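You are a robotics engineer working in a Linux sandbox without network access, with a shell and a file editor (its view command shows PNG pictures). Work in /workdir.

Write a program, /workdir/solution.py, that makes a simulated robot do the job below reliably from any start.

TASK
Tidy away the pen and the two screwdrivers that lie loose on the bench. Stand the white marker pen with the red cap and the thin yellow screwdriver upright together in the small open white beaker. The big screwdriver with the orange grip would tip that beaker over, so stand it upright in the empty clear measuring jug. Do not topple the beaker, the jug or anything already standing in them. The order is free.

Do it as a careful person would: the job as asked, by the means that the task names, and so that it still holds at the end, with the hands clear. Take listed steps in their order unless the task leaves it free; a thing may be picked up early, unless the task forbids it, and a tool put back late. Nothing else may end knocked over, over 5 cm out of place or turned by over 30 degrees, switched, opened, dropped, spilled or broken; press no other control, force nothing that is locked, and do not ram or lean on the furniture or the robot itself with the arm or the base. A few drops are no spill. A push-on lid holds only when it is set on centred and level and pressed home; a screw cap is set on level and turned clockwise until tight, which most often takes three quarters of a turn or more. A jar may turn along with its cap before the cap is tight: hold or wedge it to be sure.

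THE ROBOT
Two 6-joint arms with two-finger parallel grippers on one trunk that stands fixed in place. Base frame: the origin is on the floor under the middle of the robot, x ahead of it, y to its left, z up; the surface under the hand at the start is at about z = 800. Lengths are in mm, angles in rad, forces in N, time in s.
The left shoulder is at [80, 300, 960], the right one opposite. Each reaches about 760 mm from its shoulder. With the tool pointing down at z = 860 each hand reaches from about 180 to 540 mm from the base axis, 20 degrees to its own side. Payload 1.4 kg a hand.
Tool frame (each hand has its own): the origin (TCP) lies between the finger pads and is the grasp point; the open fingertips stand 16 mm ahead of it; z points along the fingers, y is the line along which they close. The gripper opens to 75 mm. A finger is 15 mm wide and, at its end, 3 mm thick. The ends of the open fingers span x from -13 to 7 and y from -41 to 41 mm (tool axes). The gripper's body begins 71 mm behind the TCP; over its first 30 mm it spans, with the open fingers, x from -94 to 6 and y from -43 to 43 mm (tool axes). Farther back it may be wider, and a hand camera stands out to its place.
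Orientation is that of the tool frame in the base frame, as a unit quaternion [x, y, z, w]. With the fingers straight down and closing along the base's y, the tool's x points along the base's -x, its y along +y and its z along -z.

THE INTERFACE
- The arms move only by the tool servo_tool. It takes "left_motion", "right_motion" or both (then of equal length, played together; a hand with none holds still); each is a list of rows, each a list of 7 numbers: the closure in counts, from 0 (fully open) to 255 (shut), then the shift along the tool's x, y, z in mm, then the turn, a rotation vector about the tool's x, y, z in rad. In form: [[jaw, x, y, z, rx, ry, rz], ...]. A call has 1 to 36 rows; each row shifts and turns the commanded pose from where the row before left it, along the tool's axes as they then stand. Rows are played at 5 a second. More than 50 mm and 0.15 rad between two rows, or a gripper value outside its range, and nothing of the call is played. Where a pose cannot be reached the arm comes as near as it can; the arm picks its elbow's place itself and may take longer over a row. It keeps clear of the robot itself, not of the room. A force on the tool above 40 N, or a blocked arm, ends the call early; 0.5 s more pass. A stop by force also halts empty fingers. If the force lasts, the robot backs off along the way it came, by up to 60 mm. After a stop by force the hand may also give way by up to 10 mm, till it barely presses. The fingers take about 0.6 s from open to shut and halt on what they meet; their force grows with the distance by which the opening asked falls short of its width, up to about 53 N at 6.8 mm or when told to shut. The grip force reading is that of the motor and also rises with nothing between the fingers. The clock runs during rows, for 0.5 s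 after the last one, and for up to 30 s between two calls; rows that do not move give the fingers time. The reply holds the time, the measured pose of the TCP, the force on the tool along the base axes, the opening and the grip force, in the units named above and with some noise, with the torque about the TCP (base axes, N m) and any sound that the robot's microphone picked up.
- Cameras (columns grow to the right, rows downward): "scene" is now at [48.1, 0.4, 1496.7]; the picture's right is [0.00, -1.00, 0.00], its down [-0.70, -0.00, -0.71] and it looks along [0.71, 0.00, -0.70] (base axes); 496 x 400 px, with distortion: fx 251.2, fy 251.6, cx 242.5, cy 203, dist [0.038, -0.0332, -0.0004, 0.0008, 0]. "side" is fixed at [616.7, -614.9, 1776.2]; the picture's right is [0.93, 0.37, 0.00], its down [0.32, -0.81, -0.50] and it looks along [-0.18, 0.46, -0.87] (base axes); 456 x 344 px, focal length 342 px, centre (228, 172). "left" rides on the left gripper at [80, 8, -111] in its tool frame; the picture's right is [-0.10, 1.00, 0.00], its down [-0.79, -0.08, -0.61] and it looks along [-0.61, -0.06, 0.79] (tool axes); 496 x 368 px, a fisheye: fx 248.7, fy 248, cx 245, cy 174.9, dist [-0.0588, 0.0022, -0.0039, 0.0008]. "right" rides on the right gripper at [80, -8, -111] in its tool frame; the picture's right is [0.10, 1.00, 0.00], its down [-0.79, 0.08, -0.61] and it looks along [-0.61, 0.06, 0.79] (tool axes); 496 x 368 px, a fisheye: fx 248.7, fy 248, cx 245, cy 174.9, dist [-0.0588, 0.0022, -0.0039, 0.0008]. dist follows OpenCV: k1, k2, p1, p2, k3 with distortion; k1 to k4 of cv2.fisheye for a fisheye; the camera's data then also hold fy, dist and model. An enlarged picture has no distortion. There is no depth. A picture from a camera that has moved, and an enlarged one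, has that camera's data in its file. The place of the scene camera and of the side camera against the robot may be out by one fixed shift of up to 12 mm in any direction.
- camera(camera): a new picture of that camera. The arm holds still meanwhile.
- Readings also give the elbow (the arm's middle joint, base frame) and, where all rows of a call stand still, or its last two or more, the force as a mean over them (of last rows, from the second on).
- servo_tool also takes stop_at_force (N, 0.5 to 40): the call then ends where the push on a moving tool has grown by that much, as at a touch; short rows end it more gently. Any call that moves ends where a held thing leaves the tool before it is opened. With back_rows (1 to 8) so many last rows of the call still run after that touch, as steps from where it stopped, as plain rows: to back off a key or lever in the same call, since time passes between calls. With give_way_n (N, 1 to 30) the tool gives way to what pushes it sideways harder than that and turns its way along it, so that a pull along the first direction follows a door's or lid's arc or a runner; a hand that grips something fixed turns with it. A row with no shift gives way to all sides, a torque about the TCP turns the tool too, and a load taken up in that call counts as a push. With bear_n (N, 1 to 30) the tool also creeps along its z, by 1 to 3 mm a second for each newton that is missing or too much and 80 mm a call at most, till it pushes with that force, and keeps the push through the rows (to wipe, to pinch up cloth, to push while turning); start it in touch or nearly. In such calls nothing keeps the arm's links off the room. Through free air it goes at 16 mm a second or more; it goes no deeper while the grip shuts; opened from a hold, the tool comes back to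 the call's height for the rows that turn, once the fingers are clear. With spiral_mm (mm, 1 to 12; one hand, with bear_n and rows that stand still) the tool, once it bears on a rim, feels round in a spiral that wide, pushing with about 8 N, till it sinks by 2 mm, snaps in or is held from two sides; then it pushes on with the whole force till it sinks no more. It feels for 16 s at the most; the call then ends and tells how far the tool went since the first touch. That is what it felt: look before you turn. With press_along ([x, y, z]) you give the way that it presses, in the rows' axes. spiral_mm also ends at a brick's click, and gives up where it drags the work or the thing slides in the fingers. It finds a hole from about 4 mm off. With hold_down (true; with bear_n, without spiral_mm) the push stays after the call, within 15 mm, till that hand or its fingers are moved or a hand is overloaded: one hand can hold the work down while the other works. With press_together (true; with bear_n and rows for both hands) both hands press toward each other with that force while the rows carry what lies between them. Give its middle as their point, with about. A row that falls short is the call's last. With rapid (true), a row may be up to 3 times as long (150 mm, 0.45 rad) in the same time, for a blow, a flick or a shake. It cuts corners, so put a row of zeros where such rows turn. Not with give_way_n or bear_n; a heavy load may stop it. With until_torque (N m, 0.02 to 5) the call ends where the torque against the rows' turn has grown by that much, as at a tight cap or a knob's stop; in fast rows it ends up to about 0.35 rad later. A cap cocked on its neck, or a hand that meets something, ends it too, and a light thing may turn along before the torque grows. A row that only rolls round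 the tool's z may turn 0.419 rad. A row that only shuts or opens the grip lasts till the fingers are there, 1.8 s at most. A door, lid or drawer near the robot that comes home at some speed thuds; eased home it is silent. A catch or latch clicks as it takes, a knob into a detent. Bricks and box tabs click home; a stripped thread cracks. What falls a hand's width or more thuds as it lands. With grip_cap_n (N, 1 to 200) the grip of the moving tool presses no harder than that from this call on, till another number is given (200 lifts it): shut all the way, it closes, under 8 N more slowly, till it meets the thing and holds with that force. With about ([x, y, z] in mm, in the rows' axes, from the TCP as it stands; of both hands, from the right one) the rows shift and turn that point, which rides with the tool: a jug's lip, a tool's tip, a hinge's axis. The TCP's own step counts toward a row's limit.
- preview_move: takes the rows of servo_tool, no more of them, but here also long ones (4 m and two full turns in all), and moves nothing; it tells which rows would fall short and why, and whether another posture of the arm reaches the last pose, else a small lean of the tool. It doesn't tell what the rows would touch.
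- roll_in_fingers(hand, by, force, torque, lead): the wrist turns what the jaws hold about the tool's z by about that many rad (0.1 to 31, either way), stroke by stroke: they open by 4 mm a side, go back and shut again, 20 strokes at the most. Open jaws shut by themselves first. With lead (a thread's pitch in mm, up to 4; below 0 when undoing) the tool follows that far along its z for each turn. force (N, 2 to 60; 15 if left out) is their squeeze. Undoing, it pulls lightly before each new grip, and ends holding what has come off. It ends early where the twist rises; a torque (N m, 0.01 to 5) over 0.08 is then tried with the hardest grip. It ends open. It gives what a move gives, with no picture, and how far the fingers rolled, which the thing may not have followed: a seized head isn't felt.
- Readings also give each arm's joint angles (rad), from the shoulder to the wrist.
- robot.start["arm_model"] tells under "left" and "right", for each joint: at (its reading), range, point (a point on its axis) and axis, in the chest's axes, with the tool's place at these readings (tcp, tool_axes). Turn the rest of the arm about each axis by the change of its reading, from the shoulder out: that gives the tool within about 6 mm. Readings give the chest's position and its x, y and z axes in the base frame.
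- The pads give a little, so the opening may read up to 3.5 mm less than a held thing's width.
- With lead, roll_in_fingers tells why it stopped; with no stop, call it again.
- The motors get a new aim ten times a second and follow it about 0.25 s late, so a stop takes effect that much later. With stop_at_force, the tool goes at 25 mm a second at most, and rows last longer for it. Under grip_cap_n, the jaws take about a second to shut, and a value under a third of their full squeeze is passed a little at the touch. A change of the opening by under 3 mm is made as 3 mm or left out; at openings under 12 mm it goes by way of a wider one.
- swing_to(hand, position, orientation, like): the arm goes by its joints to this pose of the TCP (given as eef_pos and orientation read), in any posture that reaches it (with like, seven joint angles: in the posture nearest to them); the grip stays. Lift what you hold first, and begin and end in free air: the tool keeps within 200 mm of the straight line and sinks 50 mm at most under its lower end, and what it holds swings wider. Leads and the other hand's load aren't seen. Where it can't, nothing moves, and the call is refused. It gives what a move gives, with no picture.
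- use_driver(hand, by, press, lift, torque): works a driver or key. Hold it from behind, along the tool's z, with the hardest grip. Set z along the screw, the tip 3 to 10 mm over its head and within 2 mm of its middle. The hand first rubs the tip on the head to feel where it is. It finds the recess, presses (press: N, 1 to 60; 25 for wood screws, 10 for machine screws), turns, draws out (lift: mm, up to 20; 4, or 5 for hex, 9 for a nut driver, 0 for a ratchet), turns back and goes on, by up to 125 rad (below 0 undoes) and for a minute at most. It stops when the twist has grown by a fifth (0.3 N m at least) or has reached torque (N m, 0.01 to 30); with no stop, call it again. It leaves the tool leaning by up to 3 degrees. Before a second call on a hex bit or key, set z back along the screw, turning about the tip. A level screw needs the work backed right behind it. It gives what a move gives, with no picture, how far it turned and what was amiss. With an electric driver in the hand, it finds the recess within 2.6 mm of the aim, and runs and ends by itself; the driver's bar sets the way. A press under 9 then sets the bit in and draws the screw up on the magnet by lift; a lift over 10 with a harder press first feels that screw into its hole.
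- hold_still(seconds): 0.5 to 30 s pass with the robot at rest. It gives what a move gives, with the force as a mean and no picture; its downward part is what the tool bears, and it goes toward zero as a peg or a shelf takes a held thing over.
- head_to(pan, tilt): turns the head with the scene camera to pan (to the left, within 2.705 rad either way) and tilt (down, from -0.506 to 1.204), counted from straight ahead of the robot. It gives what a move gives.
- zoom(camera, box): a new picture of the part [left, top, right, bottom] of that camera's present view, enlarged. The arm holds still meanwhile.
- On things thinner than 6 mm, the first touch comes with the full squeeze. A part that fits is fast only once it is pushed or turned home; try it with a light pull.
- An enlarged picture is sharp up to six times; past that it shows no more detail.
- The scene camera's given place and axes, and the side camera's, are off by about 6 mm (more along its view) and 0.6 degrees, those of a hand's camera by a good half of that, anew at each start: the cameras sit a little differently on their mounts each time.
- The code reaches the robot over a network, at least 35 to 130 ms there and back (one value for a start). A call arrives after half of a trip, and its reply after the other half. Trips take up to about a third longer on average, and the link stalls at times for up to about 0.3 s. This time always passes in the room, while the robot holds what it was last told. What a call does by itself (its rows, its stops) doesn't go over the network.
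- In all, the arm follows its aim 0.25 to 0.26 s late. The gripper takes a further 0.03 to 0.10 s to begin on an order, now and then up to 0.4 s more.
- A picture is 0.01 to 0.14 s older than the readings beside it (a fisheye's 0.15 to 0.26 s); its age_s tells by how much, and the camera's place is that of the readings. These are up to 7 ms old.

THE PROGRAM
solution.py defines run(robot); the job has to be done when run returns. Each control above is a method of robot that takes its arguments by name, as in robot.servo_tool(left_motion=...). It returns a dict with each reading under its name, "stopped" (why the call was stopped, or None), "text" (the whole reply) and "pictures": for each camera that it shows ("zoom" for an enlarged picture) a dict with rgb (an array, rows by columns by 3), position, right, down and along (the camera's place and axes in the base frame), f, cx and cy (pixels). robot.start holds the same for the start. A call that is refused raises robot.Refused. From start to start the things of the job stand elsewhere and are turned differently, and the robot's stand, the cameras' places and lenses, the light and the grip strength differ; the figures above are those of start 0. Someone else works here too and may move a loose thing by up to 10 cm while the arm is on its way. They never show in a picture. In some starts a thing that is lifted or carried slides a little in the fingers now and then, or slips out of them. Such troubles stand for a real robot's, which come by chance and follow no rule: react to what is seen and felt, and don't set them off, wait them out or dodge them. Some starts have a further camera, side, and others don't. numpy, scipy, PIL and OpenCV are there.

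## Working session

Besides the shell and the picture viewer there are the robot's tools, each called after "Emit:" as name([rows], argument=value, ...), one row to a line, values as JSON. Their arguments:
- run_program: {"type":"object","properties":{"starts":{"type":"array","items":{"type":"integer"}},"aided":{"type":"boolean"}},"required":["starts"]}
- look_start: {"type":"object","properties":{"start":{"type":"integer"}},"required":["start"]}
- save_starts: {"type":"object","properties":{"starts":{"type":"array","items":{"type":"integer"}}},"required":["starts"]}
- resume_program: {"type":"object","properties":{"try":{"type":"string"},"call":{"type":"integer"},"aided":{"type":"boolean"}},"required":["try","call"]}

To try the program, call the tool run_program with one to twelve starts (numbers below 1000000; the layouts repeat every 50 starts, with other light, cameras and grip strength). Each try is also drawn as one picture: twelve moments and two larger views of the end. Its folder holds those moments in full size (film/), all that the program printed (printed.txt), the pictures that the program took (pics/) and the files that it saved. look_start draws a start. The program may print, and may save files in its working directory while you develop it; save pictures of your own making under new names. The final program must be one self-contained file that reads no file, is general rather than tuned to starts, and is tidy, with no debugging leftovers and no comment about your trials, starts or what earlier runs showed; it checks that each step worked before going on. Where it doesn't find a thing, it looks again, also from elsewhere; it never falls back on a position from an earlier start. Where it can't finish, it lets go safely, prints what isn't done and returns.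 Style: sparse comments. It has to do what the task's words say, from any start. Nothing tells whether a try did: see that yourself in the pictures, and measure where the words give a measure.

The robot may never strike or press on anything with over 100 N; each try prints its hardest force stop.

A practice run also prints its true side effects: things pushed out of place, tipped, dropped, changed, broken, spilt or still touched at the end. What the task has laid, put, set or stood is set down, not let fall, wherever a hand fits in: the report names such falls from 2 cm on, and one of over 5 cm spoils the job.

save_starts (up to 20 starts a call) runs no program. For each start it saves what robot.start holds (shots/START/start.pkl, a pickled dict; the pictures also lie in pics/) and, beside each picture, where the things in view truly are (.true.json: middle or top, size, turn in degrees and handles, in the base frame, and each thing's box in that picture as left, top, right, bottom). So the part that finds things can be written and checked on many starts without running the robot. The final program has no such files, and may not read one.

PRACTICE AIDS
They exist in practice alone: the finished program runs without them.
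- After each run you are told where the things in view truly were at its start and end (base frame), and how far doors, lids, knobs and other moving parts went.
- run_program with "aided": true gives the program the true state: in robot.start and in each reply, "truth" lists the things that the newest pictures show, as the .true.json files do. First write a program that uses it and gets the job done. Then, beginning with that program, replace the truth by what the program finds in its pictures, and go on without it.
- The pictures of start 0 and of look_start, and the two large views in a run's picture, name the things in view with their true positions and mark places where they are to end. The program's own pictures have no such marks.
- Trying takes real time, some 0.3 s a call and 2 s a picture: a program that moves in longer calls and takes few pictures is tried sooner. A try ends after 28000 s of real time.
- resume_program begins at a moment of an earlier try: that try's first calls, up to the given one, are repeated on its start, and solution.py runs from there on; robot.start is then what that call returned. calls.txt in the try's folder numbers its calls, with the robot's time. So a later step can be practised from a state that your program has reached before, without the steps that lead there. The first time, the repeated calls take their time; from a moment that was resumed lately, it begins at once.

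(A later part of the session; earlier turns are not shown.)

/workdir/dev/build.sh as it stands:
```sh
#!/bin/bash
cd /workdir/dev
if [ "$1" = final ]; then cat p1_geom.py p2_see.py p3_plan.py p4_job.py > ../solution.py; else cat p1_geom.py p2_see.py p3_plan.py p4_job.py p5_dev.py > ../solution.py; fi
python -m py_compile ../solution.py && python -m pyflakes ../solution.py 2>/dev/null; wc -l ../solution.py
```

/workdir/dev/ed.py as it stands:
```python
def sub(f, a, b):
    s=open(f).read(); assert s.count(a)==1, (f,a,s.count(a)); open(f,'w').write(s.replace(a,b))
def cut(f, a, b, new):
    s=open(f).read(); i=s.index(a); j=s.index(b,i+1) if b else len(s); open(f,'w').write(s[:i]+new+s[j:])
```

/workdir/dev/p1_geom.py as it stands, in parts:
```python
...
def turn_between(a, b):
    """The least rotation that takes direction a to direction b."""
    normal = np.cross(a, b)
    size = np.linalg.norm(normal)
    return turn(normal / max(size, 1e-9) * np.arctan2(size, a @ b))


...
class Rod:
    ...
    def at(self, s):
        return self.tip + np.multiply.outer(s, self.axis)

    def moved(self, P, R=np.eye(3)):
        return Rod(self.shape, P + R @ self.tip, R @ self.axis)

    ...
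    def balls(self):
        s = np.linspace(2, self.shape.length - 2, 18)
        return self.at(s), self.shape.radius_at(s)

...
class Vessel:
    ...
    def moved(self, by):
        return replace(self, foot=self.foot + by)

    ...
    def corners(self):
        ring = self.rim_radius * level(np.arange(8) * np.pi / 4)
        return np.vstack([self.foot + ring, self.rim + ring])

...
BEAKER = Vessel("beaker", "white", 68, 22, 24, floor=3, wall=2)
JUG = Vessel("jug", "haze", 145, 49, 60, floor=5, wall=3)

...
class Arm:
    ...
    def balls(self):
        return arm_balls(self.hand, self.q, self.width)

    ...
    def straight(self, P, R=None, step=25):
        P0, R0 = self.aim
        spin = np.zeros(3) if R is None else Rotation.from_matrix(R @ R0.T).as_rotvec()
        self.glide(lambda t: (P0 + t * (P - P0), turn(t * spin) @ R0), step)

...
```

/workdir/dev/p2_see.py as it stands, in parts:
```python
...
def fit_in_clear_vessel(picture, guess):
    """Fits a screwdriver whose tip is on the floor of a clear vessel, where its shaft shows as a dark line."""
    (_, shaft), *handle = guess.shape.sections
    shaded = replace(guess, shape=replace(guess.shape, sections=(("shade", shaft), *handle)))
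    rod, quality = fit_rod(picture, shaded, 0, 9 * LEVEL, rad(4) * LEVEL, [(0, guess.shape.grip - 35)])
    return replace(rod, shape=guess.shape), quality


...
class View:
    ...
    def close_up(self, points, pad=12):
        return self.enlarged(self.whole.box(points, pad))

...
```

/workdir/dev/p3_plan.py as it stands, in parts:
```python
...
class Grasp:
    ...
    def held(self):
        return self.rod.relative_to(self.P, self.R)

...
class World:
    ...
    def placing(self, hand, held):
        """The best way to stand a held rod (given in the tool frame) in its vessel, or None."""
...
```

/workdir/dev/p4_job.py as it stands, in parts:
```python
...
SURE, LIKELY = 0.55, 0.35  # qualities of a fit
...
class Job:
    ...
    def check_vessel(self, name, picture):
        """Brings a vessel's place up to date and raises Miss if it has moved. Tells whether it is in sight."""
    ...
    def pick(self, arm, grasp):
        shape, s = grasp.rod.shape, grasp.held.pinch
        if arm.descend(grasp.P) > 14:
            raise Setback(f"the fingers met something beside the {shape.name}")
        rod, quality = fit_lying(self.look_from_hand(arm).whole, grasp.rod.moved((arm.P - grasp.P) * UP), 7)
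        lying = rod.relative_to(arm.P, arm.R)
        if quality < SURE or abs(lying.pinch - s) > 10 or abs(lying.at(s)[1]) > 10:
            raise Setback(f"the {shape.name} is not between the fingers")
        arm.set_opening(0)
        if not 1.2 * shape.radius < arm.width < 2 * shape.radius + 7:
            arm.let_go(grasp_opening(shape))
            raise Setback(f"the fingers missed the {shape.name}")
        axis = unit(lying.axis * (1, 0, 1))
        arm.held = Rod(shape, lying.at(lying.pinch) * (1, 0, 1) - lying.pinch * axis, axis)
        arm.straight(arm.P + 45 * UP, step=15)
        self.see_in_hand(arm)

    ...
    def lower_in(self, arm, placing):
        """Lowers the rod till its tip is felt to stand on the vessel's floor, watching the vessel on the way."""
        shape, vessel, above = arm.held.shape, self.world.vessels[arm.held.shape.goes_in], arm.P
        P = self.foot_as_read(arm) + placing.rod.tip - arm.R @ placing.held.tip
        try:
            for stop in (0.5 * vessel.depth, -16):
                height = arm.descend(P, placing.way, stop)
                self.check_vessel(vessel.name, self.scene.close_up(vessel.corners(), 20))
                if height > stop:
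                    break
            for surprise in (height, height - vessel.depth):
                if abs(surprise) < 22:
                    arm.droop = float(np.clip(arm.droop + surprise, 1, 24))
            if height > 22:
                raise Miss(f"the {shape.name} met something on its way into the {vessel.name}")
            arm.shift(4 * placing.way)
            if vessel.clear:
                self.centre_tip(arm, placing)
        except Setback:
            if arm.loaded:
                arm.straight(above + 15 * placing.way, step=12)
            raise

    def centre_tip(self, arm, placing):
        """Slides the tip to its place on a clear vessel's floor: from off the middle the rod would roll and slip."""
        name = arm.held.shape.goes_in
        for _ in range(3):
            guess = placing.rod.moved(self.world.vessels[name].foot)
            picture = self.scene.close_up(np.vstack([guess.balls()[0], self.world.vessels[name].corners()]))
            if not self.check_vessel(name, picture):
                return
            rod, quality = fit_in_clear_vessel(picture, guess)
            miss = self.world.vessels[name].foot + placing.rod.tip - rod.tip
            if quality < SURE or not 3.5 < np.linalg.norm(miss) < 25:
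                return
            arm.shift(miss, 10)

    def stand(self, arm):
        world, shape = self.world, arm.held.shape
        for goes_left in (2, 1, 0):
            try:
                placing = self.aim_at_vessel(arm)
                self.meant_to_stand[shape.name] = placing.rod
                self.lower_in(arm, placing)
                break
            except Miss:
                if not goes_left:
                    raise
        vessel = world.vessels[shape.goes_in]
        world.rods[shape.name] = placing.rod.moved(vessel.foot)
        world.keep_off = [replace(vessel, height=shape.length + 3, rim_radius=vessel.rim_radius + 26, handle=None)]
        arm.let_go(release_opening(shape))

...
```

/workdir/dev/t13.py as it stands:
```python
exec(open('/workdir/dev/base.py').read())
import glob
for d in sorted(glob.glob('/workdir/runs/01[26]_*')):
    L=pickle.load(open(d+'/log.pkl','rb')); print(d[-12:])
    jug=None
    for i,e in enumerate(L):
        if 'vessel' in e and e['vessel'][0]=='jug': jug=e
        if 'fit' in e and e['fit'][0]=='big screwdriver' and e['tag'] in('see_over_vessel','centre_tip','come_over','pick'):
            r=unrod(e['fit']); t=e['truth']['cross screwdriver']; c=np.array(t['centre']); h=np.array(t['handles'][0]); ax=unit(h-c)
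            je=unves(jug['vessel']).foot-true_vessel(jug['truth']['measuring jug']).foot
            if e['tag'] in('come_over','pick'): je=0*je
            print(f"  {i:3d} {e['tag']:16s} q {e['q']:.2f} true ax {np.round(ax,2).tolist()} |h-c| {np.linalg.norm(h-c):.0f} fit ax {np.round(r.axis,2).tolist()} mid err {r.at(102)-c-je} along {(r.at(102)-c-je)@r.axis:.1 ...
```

View /workdir/dev/m1.png

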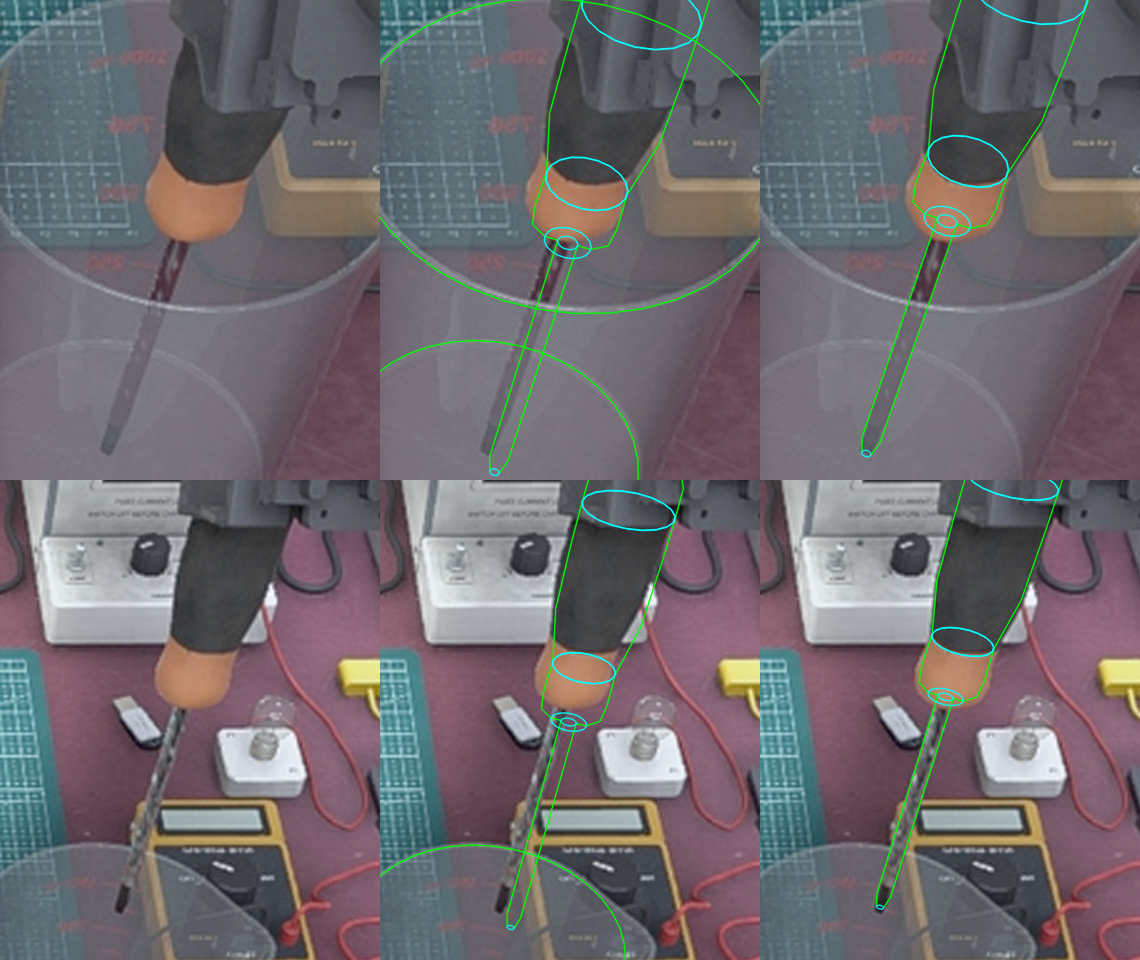

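```bash
cd /workdir/dev; python - <<'EOF'
from ed import *
sub('p1_geom.py', 'floor=5, wall=3', 'floor=11, wall=3')
cut('p4_job.py', "    def centre_tip(self", "    def stand(self", '''    def true_up(self, arm, placing):
        """Centres the tip on a clear vessel's floor and leans the rod toward the rim, or it would fall and slip."""
        shape = arm.held.shape
        for _ in range(4):
            vessel = self.world.vessels[shape.goes_in]
            wanted = placing.rod.moved(vessel.foot)
            picture = self.scene.close_up(np.vstack([wanted.balls()[0], vessel.corners()]))
            if not self.check_vessel(vessel.name, picture):
                return
            rod, quality = fit_in_clear_vessel(picture, wanted)
            at_tip, at_hand = np.subtract(*(r.at(np.array([0, arm.held.pinch])) for r in (wanted, rod)))
            if quality < SURE or np.linalg.norm(at_hand) > 35 or (np.linalg.norm(at_tip) < 3.5
                                                                  and np.linalg.norm(at_hand) < 6):
                return
            arm.straight(arm.aim[0] + at_hand, turn_between(rod.axis, wanted.axis) @ arm.aim[1], 10)

''')
sub('p4_job.py', "self.centre_tip(arm, placing)", "self.true_up(arm, placing)")
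sub('p5_dev.py', "'centre_tip'", "'true_up'")
EOF
./build.sh; sed -i 's/centre_tip/true_up/' t13.py; sed -n '/SETBACK/,+0p' ../runs/016_start4/out.txt; sed -n 1,22p ../runs/016_start4/out.txt | cut -c1-200
```

```text
1503 ../solution.py
[  66.8 #36] pick SETBACK the marker pen is not between the fingers
[  13.8 #11]     find_vessel beaker q 0.99 d [-0.9 -0.2  0. ] at [439.4  58.  800. ] err [13.4 -2. ] #0
[  13.8 #12]     find_vessel jug q 0.85 d [-0.3 -0.2  0. ] at [ 431.6 -115.7  800. ] err [13.5 -4.8] #1
[  13.8 #13]     find_lying marker pen q 0.92 d [-0.4 -1.3  0. ] dtip [-0.6 -1.8  0. ] ang 0.3 c [486.  364.3 809. ] err [ 9.  -1.7  0. ] #2
[  13.8 #13]     find_lying marker pen q 0.53 d [ 0.8 -2.   0. ] dtip [ 0.6 -2.6  0. ] ang 0.4 c [402.1 389.6 809. ] err [-74.9  23.6   0. ] #3
[  13.8 #14]     find_lying thin screwdriver q 1.00 d [-0.7  0.3  0. ] dtip [-1.3  0.4  0. ] ang 0.4 c [544.8 181.8 805.4] err [11.8 -1.2  0.4] #4
[  13.8 #14]     find_lying thin screwdriver q 0.76 d [-1.1 -1.7  0. ] dtip [-1.4 -1.6  0. ] ang 0.2 c [534.7 130.8 805.4] err [  1.7 -52.2   0.4] #5
[  13.8 #15]     find_lying big screwdriver q 0.75 d [-1.6  0.6  0. ] dtip [-0.9  1.4  0. ] ang 0.5 c [ 454.6 -460.9  816.5] err [ 21.6 -12.9   1.5] #6
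[  13.8 #15]     find_lying big screwdriver q 0.13 d [-7.2  4.1  0. ] dtip [-8.5  2.6  0. ] ang 0.9 c [ 585.7 -573.6  816.5] err [ 152.7 -125.6    1.5] #7
[  13.8 #15] survey left ['marker pen', 'thin screwdriver', 'big screwdriver'] shift [0. 0. 0.] (4.2s)
[  13.8 #15] choose_grasp marker pen left turned=True slant 0 cost 0.00 later 1.27 lay [464.1 371.1 816. ] (26.6s)
[  51.7 #19]     come_over marker pen q 0.83 d [-10.1   0.9   0. ] dtip [-9.5  2.6  0. ] ang 1.3 c [476.  365.5 809. ] err [-1.  -0.5  0. ] #9
[  57.6 #26]     come_over marker pen q 0.81 d [0.1 1.4 0. ] dtip [-0.1  0.9  0. ] ang 0.4 c [476.1 366.8 809. ] err [-0.9  0.8  0. ] #10
[  59.2 #27] come_over  (28.0s)
[  65.9 #34] descend height 0.8 off [0.3 1.  0.8] lag [ -3.    0.5 -11.9] (0.0s)
[  66.8 #36]     pick marker pen q 0.52 d [-1.6 -0.4  0. ] dtip [-1.4  0.3  0. ] ang 0.5 c [474.5 366.5 809.8] err [-2.5  0.5  0.8] #11
[  66.8 #36] pick SETBACK the marker pen is not between the fingers
[  74.4 #38] withdraw left parked True (0.1s)
[  74.4 #38] PRINT Setback: the marker pen is not between the fingers.
[  74.4 #41]     find_vessel beaker q 0.99 d [-0.8 -0.1  0. ] at [429.7  60.8 800. ] err [3.7 0.8] #12
[  74.4 #42]     find_vessel jug q 0.84 d [-0.2 -0.2  0. ] at [ 421.8 -112.9  800. ] err [ 3.7 -2. ] #13
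[  74.4 #43]     find_lying marker pen q 0.92 d [-0.5 -1.   0. ] dtip [-0.7 -1.6  0. ] ang 0.5 c [475.9 367.1 809. ] err [-1.1  1.1  0. ] #14
[  74.4 #43]     find_lying marker pen q 0.53 d [ 0.7 -1.8  0. ] dtip [ 0.5 -2.4  0. ] ang 0.5 c [392.1 392.4 809. ] err [-84.9  26.4   0. ] #15
```

```bash
cd /workdir/dev; grep -h " pick .* q " ../runs/01[026]*/out.txt | awk '{for(i=1;i<=NF;i++) if($i=="q") printf "%s:%s ", $(i-2), $(i+1)}'; echo; python - <<'EOF'
from ed import *
sub('p4_job.py', "if quality < SURE or abs(lying.pinch - s) > 10", "if quality < LIKELY or abs(lying.pinch - s) > 10")
EOF
./build.sh
```

```text
marker:0.95 thin:0.82 big:0.75 marker:0.94 thin:0.97 thin:0.91 big:0.62 big:0.79 big:0.74 big:0.75 marker:0.95 thin:0.95 thin:0.97 big:0.67 big:0.80 marker:0.00 marker:1.00 thin:0.95 thin:0.96 big:0.70 big:0.73 big:0.75 thin:0.93 thin:0.96 marker:0.78 thin:0.95 thin:0.99 big:0.77 marker:0.93 thin:0.92 thin:0.94 big:0.67 big:0.81 marker:0.97 thin:0.95 thin:0.97 big:0.65 big:0.73 marker:0.85 thin:0.02 thin:0.94 thin:0.95 big:0.77 marker:0.95 thin:0.97 big:0.68 big:0.81 marker:0.92 thin:0.94 big:0.56 big:0.76 marker:0.52 marker:0.86 thin:0.90 thin:0.89 big:0.78 big:0.80 marker:0.99 marker:0.97 thin:0.96 thin:0.85 big:0.70 big:0.82 marker:0.93 thin:0.93 thin:0.95 big:0.82 marker:0.89 thin:0.94 thin:0.95 big:0.68 big:0.82 big:0.80 marker:0.90 thin:0.88 thin:0.86 big:0.66 big:0.78 
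1503 ../solution.py
```

Emit:
run_program(starts=[7,9,10,11,12,14,15,16], aided=true)

```text
start 7: the program ran to its end; ended at 377 s after 295 calls; force stops 0; side effects: none; picture: runs/017_start7/film.png
truly, at the start (base frame, mm): marker pen middle [522.0, 330.0, 809.0], turned 114.0 degrees; concentrate beaker middle [428.0, -53.0, 834.0], turned -102.0 degrees; precision driver middle [439.0, 129.0, 805.0], turned 19.0 degrees; cross screwdriver middle [493.0, -415.0, 815.0], turned 12.0 degrees; measuring jug middle [534.0, -134.0, 872.0], turned 86.0 degrees; probe lead middle [622.0, -245.0, 815.0]; meter probe middle [622.0, -388.0, 805.0], turned -90.0 degrees; meter probe middle [652.0, -388.0, 805.0], turned -90.0 degrees; multimeter dial middle [677.0, -250.0, 839.0], turned to 0.0 degrees (shut 0.0, open 120.0); multimeter middle [689.0, -250.0, 820.0], turned -90.0 degrees; probe lead middle [693.0, -349.0, 809.0]; screen cloth middle [477.0, 803.0, 801.0], its own corners [[361.0, 912.0, 801.0], [367.0, 694.0, 802.0], [587.0, 699.0, 801.0], [581.0, 917.0, 801.0]], 100% lying open; board vice middle [670.0, 470.0, 820.0], turned -90.0 degrees; vice jaw middle [670.0, 443.0, 826.0], slid to 0.0 (shut 0.0, open 30.0); lithium cell middle [680.0, -480.0, 812.0], turned -90.0 degrees; vice screw middle [670.0, 401.0, 822.0], turned to 0.0 degrees (shut 0.0, open 1800.0)
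truly, at the end (base frame, mm): marker pen middle [419.0, -61.0, 872.0], turned -157.0 degrees; concentrate beaker middle [432.0, -58.0, 834.0], turned -101.0 degrees; precision driver middle [440.0, -67.0, 863.0], turned 121.0 degrees; cross screwdriver middle [556.0, -147.0, 903.0], turned -169.0 degrees; measuring jug middle [534.0, -134.0, 872.0], turned 86.0 degrees; screen cloth middle [477.0, 803.0, 801.0], its own corners [[361.0, 912.0, 801.0], [367.0, 694.0, 802.0], [587.0, 699.0, 801.0], [581.0, 917.0, 801.0]], 100% lying open
truly, parts that move: multimeter dial turns from 0 (shut) to 120 (open) degrees: 0 at the start, 0 to 0 on the way, 0 at the end; vice jaw slides from 0 (shut) to 30 (open) mm: 0 at the start, 0 to 0 on the way, 0 at the end; vice screw turns from 0 (shut) to 1800 (open) degrees: 0 at the start, 0 to 0 on the way, 0 at the end; test motor disc turns from 0 (shut) to 360 (open) degrees: -0 at the start, -0 to -0 on the way, -0 at the end; left robot wheel turns from 0 (shut) to 360 (open) degrees: -0 at the start, -0 to -0 on the way, -0 at the end; robot power switch slides from 0 (shut) to 8 (open) mm: -0 at the start, -0 to -0 on the way, -0 at the end
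Done: the pen and the thin screwdriver stand in the beaker, the big screwdriver in the jug.

start 9: the program ran to its end; ended at 398 s after 334 calls; force stops 0; side effects: none; picture: runs/017_start9/film.png
truly, at the start (base frame, mm): marker pen middle [538.0, 341.0, 809.0], turned 130.0 degrees; concentrate beaker middle [579.0, 74.0, 834.0], turned 50.0 degrees; precision driver middle [427.0, 225.0, 805.0], turned 145.0 degrees; cross screwdriver middle [499.0, -396.0, 815.0], turned 129.0 degrees; measuring jug middle [442.0, -16.0, 872.0], turned -102.0 degrees; meter probe middle [622.0, -288.0, 805.0], turned -90.0 degrees; meter probe middle [652.0, -288.0, 805.0], turned -90.0 degrees; probe lead middle [622.0, -145.0, 815.0]; lithium cell middle [680.0, -380.0, 812.0], turned -90.0 degrees; probe lead middle [693.0, -249.0, 809.0]; lithium cell middle [680.0, -414.0, 812.0], turned -90.0 degrees; cell tray middle [680.0, -415.0, 805.0], turned -90.0 degrees; multimeter dial middle [677.0, -150.0, 839.0], turned to 0.0 degrees (shut 0.0, open 120.0); lithium cell middle [680.0, -448.0, 812.0], turned -90.0 degrees; multimeter middle [689.0, -150.0, 820.0], turned -90.0 degrees; board brush middle [670.0, -515.0, 817.0], turned -10.0 degrees
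truly, at the end (base frame, mm): marker pen middle [538.0, 341.0, 809.0], turned 130.0 degrees; concentrate beaker middle [581.0, 72.0, 834.0], turned 47.0 degrees; precision driver middle [581.0, 60.0, 863.0], turned 97.0 degrees; cross screwdriver middle [465.0, -15.0, 903.0], turned 152.0 degrees; measuring jug middle [442.0, -16.0, 872.0], turned -102.0 degrees
truly, parts that move: multimeter dial turns from 0 (shut) to 120 (open) degrees: 0 at the start, 0 to 0 on the way, 0 at the end; vice screw turns from 0 (shut) to 1800 (open) degrees: 0 at the start, 0 to 0 on the way, 0 at the end; vice jaw slides from 0 (shut) to 30 (open) mm: 0 at the start, 0 to 0 on the way, 0 at the end; left robot wheel turns from 0 (shut) to 360 (open) degrees: -0 at the start, -0 to -0 on the way, -0 at the end; robot power switch slides from 0 (shut) to 8 (open) mm: -0 at the start, -0 to -0 on the way, -0 at the end; charge button slides from 0 (shut) to 3 (open) mm: -0 at the start, -0 to -0 on the way, -0 at the end
Setback: the marker pen is not between the fingers.
Setback: the marker pen is not between the fingers.
Setback: the marker pen is not between the fingers.
Setback: the marker pen is not between the fingers.
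Setback: the marker pen is not between the fingers.
Not done: the marker pen is not seen standing in the beaker.

start 10: the program ran to its end; ended at 307 s after 235 calls; force stops 0; side effects: none; picture: runs/017_start10/film.png
truly, at the start (base frame, mm): marker pen middle [493.0, 278.0, 809.0], turned 54.0 degrees; concentrate beaker middle [461.0, 26.0, 834.0], turned 64.0 degrees; precision driver middle [379.0, 260.0, 805.0], turned 84.0 degrees; cross screwdriver middle [506.0, -425.0, 815.0], turned -51.0 degrees; measuring jug middle [459.0, -173.0, 872.0], turned 10.0 degrees; probe lead middle [622.0, -245.0, 815.0]; meter probe middle [622.0, -388.0, 805.0], turned -90.0 degrees; servo motor middle [645.0, 335.0, 813.0], turned -55.0 degrees; meter probe middle [652.0, -388.0, 805.0], turned -90.0 degrees; multimeter dial middle [677.0, -250.0, 839.0], turned to 0.0 degrees (shut 0.0, open 120.0); vice screw middle [670.0, 401.0, 822.0], turned to 0.0 degrees (shut 0.0, open 1800.0); multimeter middle [689.0, -250.0, 820.0], turned -90.0 degrees; probe lead middle [693.0, -349.0, 809.0]; vice jaw middle [670.0, 443.0, 826.0], slid to 0.0 (shut 0.0, open 30.0); relay middle [715.0, 335.0, 809.0], turned -80.0 degrees; board vice middle [670.0, 470.0, 820.0], turned -90.0 degrees
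truly, at the end (base frame, mm): marker pen middle [466.0, 8.0, 872.0], turned -87.0 degrees; concentrate beaker middle [468.0, 21.0, 834.0], turned 62.0 degrees; precision driver middle [459.0, 29.0, 863.0], turned -19.0 degrees; cross screwdriver middle [506.0, -425.0, 815.0], turned -51.0 degrees; measuring jug middle [459.0, -173.0, 872.0], turned 10.0 degrees; screen cloth middle [477.0, 803.0, 801.0], its own corners [[361.0, 912.0, 801.0], [367.0, 694.0, 802.0], [587.0, 699.0, 801.0], [581.0, 917.0, 801.0]], 100% lying open
truly, parts that move: multimeter dial turns from 0 (shut) to 120 (open) degrees: 0 at the start, 0 to 0 on the way, 0 at the end; vice screw turns from 0 (shut) to 1800 (open) degrees: 0 at the start, 0 to 0 on the way, 0 at the end; vice jaw slides from 0 (shut) to 30 (open) mm: 0 at the start, 0 to 0 on the way, 0 at the end; test motor disc turns from 0 (shut) to 360 (open) degrees: -0 at the start, -0 to -0 on the way, -0 at the end; left robot wheel turns from 0 (shut) to 360 (open) degrees: -0 at the start, -0 to -0 on the way, -0 at the end; robot power switch slides from 0 (shut) to 8 (open) mm: -0 at the start, -0 to -0 on the way, -0 at the end
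Setback: the thin screwdriver is not where it was.
Setback: the big screwdriver is not where it was.
Setback: the big screwdriver is not where it was.
Setback: the big screwdriver is not where it was.
Setback: the big screwdriver is not where it was.
Setback: the big screwdriver is not where it was.
Not done: the big screwdriver is not seen standing in the jug.

start 11: the program ran to its end; ended at 542 s after 472 calls; force stops 0; side effects: concentrate beaker tipped; concentrate beaker was pushed out of place; picture: runs/017_start11/film.png
truly, at the start (base frame, mm): marker pen middle [606.0, 285.0, 809.0], turned -105.0 degrees; concentrate beaker middle [627.0, 42.0, 834.0], turned -74.0 degrees; precision driver middle [483.0, 375.0, 805.0], turned -53.0 degrees; cross screwdriver middle [525.0, -414.0, 815.0], turned 11.0 degrees; measuring jug middle [539.0, -196.0, 872.0], turned 0.0 degrees; servo motor middle [695.0, 385.0, 813.0], turned -55.0 degrees; vice screw middle [720.0, 451.0, 822.0], turned to 0.0 degrees (shut 0.0, open 1800.0); meter probe middle [672.0, -338.0, 805.0], turned -90.0 degrees; vice jaw middle [720.0, 493.0, 826.0], slid to 0.0 (shut 0.0, open 30.0); probe lead middle [672.0, -195.0, 815.0]; relay middle [765.0, 385.0, 809.0], turned -80.0 degrees; meter probe middle [702.0, -338.0, 805.0], turned -90.0 degrees; board vice middle [720.0, 520.0, 820.0], turned -90.0 degrees; left robot wheel middle [803.0, 256.0, 822.0], turned to -0.0 degrees (shut 0.0, open 360.0); multimeter dial middle [727.0, -200.0, 839.0], turned to 0.0 degrees (shut 0.0, open 120.0); probe lead middle [743.0, -299.0, 809.0]
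truly, at the end (base frame, mm): marker pen middle [594.0, 38.0, 811.0], turned 89.0 degrees; concentrate beaker middle [594.0, -4.0, 822.0], turned -6.0 degrees; precision driver middle [487.0, 371.0, 805.0], turned -54.0 degrees; cross screwdriver middle [525.0, -414.0, 815.0], turned 11.0 degrees; measuring jug middle [539.0, -196.0, 872.0], turned 0.0 degrees
truly, parts that move: vice screw turns from 0 (shut) to 1800 (open) degrees: 0 at the start, 0 to 0 on the way, 0 at the end; vice jaw slides from 0 (shut) to 30 (open) mm: 0 at the start, 0 to 0 on the way, 0 at the end; left robot wheel turns from 0 (shut) to 360 (open) degrees: -0 at the start, -0 to -0 on the way, -0 at the end; multimeter dial turns from 0 (shut) to 120 (open) degrees: 0 at the start, 0 to 0 on the way, 0 at the end; robot power switch slides from 0 (shut) to 8 (open) mm: -0 at the start, -0 to -0 on the way, -0 at the end
Setback: the left arm was held up: stopped in row 6 (left hand): the arm was blocked; the commanded pose is now the measured one.
Setback: the big screwdriver is not where it was.
Setback: the big screwdriver is not where it was.
Setback: the big screwdriver is not where it was.
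Setback: the big screwdriver is not where it was.
Setback: the big screwdriver is not where it was.
Not done: the marker pen is not seen standing in the beaker.
Not done: the thin screwdriver is not seen standing in the beaker.
Not done: the big screwdriver is not seen standing in the jug.

start 12: the program ran to its end; ended at 328 s after 254 calls; force stops 0; side effects: none; picture: runs/017_start12/film.png
truly, at the start (base frame, mm): marker pen middle [612.0, 263.0, 809.0], turned 75.0 degrees; concentrate beaker middle [534.0, 55.0, 834.0], turned -164.0 degrees; precision driver middle [471.0, 263.0, 805.0], turned -21.0 degrees; cross screwdriver middle [492.0, -377.0, 815.0], turned 57.0 degrees; measuring jug middle [524.0, -112.0, 872.0], turned 63.0 degrees; meter probe middle [672.0, -338.0, 805.0], turned -90.0 degrees; probe lead middle [672.0, -195.0, 815.0]; meter probe middle [702.0, -338.0, 805.0], turned -90.0 degrees; servo motor middle [695.0, 385.0, 813.0], turned -55.0 degrees; multimeter dial middle [727.0, -200.0, 839.0], turned to 0.0 degrees (shut 0.0, open 120.0); probe lead middle [743.0, -299.0, 809.0]; vice screw middle [720.0, 451.0, 822.0], turned to 0.0 degrees (shut 0.0, open 1800.0); lithium cell middle [730.0, -430.0, 812.0], turned -90.0 degrees; multimeter middle [739.0, -200.0, 820.0], turned -90.0 degrees; lithium cell middle [730.0, -464.0, 812.0], turned -90.0 degrees; cell tray middle [730.0, -465.0, 805.0], turned -90.0 degrees
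truly, at the end (base frame, mm): marker pen middle [542.0, 40.0, 871.0], turned 116.0 degrees; concentrate beaker middle [538.0, 52.0, 834.0], turned -165.0 degrees; precision driver middle [551.0, 52.0, 863.0], turned 152.0 degrees; cross screwdriver middle [542.0, -125.0, 904.0], turned -172.0 degrees; measuring jug middle [524.0, -112.0, 872.0], turned 63.0 degrees
truly, parts that move: multimeter dial turns from 0 (shut) to 120 (open) degrees: 0 at the start, 0 to 0 on the way, 0 at the end; vice screw turns from 0 (shut) to 1800 (open) degrees: 0 at the start, 0 to 0 on the way, 0 at the end; left robot wheel turns from 0 (shut) to 360 (open) degrees: -0 at the start, -0 to -0 on the way, -0 at the end; vice jaw slides from 0 (shut) to 30 (open) mm: 0 at the start, 0 to 0 on the way, 0 at the end; robot power switch slides from 0 (shut) to 8 (open) mm: -0 at the start, -0 to -0 on the way, -0 at the end
Setback: the marker pen is not where it was.
Done: the pen and the thin screwdriver stand in the beaker, the big screwdriver in the jug.

start 14: the program ran to its end; ended at 563 s after 422 calls; force stops 0; side effects: none; picture: runs/017_start14/film.png
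truly, at the start (base frame, mm): marker pen middle [461.0, 254.0, 809.0], turned -57.0 degrees; concentrate beaker middle [569.0, 20.0, 834.0], turned 152.0 degrees; precision driver middle [384.0, 91.0, 805.0], turned 122.0 degrees; cross screwdriver middle [394.0, -344.0, 815.0], turned 110.0 degrees; measuring jug middle [468.0, -136.0, 872.0], turned -170.0 degrees; probe lead middle [622.0, -245.0, 815.0]; meter probe middle [622.0, -388.0, 805.0], turned -90.0 degrees; servo motor middle [645.0, 335.0, 813.0], turned -55.0 degrees; meter probe middle [652.0, -388.0, 805.0], turned -90.0 degrees; multimeter dial middle [677.0, -250.0, 839.0], turned to 0.0 degrees (shut 0.0, open 120.0); vice screw middle [670.0, 401.0, 822.0], turned to 0.0 degrees (shut 0.0, open 1800.0); multimeter middle [689.0, -250.0, 820.0], turned -90.0 degrees; probe lead middle [693.0, -349.0, 809.0]; vice jaw middle [670.0, 443.0, 826.0], slid to 0.0 (shut 0.0, open 30.0); relay middle [715.0, 335.0, 809.0], turned -80.0 degrees; board vice middle [670.0, 470.0, 820.0], turned -90.0 degrees
truly, at the end (base frame, mm): marker pen middle [590.0, 9.0, 870.0], turned -38.0 degrees; concentrate beaker middle [580.0, 14.0, 834.0], turned 153.0 degrees; precision driver middle [563.0, 33.0, 877.0], turned -62.0 degrees; cross screwdriver middle [489.0, -133.0, 892.0], turned -168.0 degrees; measuring jug middle [468.0, -136.0, 872.0], turned -170.0 degrees; screen cloth middle [477.0, 803.0, 801.0], its own corners [[361.0, 912.0, 801.0], [367.0, 694.0, 802.0], [587.0, 699.0, 801.0], [581.0, 917.0, 801.0]], 100% lying open
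truly, parts that move: multimeter dial turns from 0 (shut) to 120 (open) degrees: 0 at the start, 0 to 0 on the way, 0 at the end; vice screw turns from 0 (shut) to 1800 (open) degrees: 0 at the start, 0 to 0 on the way, 0 at the end; vice jaw slides from 0 (shut) to 30 (open) mm: 0 at the start, 0 to 0 on the way, 0 at the end; test motor disc turns from 0 (shut) to 360 (open) degrees: -0 at the start, -0 to -0 on the way, -0 at the end; left robot wheel turns from 0 (shut) to 360 (open) degrees: -0 at the start, -0 to -0 on the way, -0 at the end; robot power switch slides from 0 (shut) to 8 (open) mm: -0 at the start, -0 to -0 on the way, -0 at the end
Setback: the thin screwdriver is not between the fingers.
Setback: the thin screwdriver is not where it was.
Setback: no way to take hold of the big screwdriver.
Setback: the thin screwdriver is not where it was.
Setback: the thin screwdriver is not where it was.
Setback: the thin screwdriver is not where it was.
Not done: the thin screwdriver is not seen standing in the beaker.

start 15: the program ran to its end; ended at 450 s after 369 calls; force stops 0; side effects: none; picture: runs/017_start15/film.png
truly, at the start (base frame, mm): marker pen middle [611.0, 264.0, 809.0], turned 122.0 degrees; concentrate beaker middle [534.0, 2.0, 834.0], turned -1.0 degrees; precision driver middle [465.0, 231.0, 805.0], turned 143.0 degrees; cross screwdriver middle [494.0, -323.0, 815.0], turned 178.0 degrees; measuring jug middle [500.0, -161.0, 872.0], turned -10.0 degrees; probe lead middle [672.0, -245.0, 815.0]; meter probe middle [672.0, -388.0, 805.0], turned -90.0 degrees; servo motor middle [695.0, 335.0, 813.0], turned -55.0 degrees; meter probe middle [702.0, -388.0, 805.0], turned -90.0 degrees; multimeter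 dial middle [727.0, -250.0, 839.0], turned to 0.0 degrees (shut 0.0, open 120.0); vice screw middle [720.0, 401.0, 822.0], turned to 0.0 degrees (shut 0.0, open 1800.0); multimeter middle [739.0, -250.0, 820.0], turned -90.0 degrees; probe lead middle [743.0, -349.0, 809.0]; vice jaw middle [720.0, 443.0, 826.0], slid to 0.0 (shut 0.0, open 30.0); board vice middle [720.0, 470.0, 820.0], turned -90.0 degrees; relay middle [765.0, 335.0, 809.0], turned -80.0 degrees
truly, at the end (base frame, mm): marker pen middle [537.0, -11.0, 870.0], turned -39.0 degrees; concentrate beaker middle [531.0, 1.0, 834.0], turned -3.0 degrees; precision driver middle [544.0, 5.0, 864.0], turned 158.0 degrees; cross screwdriver middle [518.0, -159.0, 905.0], turned 177.0 degrees; measuring jug middle [506.0, -162.0, 872.0], turned -5.0 degrees; screen cloth middle [527.0, 803.0, 801.0], its own corners [[411.0, 912.0, 801.0], [417.0, 694.0, 802.0], [637.0, 699.0, 801.0], [631.0, 917.0, 801.0]], 100% lying open
truly, parts that move: multimeter dial turns from 0 (shut) to 120 (open) degrees: 0 at the start, 0 to 0 on the way, 0 at the end; vice screw turns from 0 (shut) to 1800 (open) degrees: 0 at the start, 0 to 0 on the way, 0 at the end; vice jaw slides from 0 (shut) to 30 (open) mm: 0 at the start, 0 to 0 on the way, 0 at the end; left robot wheel turns from 0 (shut) to 360 (open) degrees: -0 at the start, -0 to -0 on the way, -0 at the end; robot power switch slides from 0 (shut) to 8 (open) mm: -0 at the start, -0 to -0 on the way, -0 at the end; test motor disc turns from 0 (shut) to 360 (open) degrees: -0 at the start, -0 to -0 on the way, -0 at the end
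Done: the pen and the thin screwdriver stand in the beaker, the big screwdriver in the jug.

start 16: the program ran to its end; ended at 879 s after 785 calls; force stops 0; side effects: concentrate beaker was pushed out of place; picture: runs/017_start16/film.png
truly, at the start (base frame, mm): marker pen middle [425.0, 347.0, 809.0], turned -114.0 degrees; concentrate beaker middle [537.0, 111.0, 834.0], turned -74.0 degrees; precision driver middle [422.0, 177.0, 805.0], turned 25.0 degrees; cross screwdriver middle [525.0, -416.0, 815.0], turned 88.0 degrees; measuring jug middle [479.0, -102.0, 872.0], turned 54.0 degrees; meter probe middle [622.0, -338.0, 805.0], turned -90.0 degrees; probe lead middle [622.0, -195.0, 815.0]; meter probe middle [652.0, -338.0, 805.0], turned -90.0 degrees; servo motor middle [645.0, 385.0, 813.0], turned -55.0 degrees; multimeter dial middle [677.0, -200.0, 839.0], turned to 0.0 degrees (shut 0.0, open 120.0); probe lead middle [693.0, -299.0, 809.0]; multimeter middle [689.0, -200.0, 820.0], turned -90.0 degrees; vice screw middle [670.0, 451.0, 822.0], turned to 0.0 degrees (shut 0.0, open 1800.0); lithium cell middle [680.0, -430.0, 812.0], turned -90.0 degrees; lithium cell middle [680.0, -464.0, 812.0], turned -90.0 degrees; relay middle [715.0, 385.0, 809.0], turned -80.0 degrees
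truly, at the end (base frame, mm): marker pen middle [589.0, 109.0, 872.0], turned 88.0 degrees; concentrate beaker middle [599.0, 99.0, 834.0], turned -84.0 degrees; precision driver middle [607.0, 90.0, 863.0], turned 117.0 degrees; cross screwdriver middle [499.0, -114.0, 904.0], turned -173.0 degrees; measuring jug middle [483.0, -101.0, 872.0], turned 54.0 degrees; screen cloth middle [477.0, 853.0, 801.0], its own corners [[361.0, 962.0, 801.0], [367.0, 744.0, 802.0], [587.0, 749.0, 801.0], [581.0, 967.0, 801.0]], 100% lying open
truly, parts that move: multimeter dial turns from 0 (shut) to 120 (open) degrees: 0 at the start, 0 to 0 on the way, 0 at the end; vice screw turns from 0 (shut) to 1800 (open) degrees: 0 at the start, 0 to 0 on the way, 0 at the end; test motor disc turns from 0 (shut) to 360 (open) degrees: -0 at the start, -0 to -0 on the way, -0 at the end; vice jaw slides from 0 (shut) to 30 (open) mm: 0 at the start, 0 to 0 on the way, 0 at the end; left robot wheel turns from 0 (shut) to 360 (open) degrees: -0 at the start, -0 to -0 on the way, -0 at the end
Setback: the beaker has moved.
Setback: the beaker has moved.
Setback: the beaker has moved.
Setback: the beaker has moved.
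Done: the pen and the thin screwdriver stand in the beaker, the big screwdriver in the jug.
```

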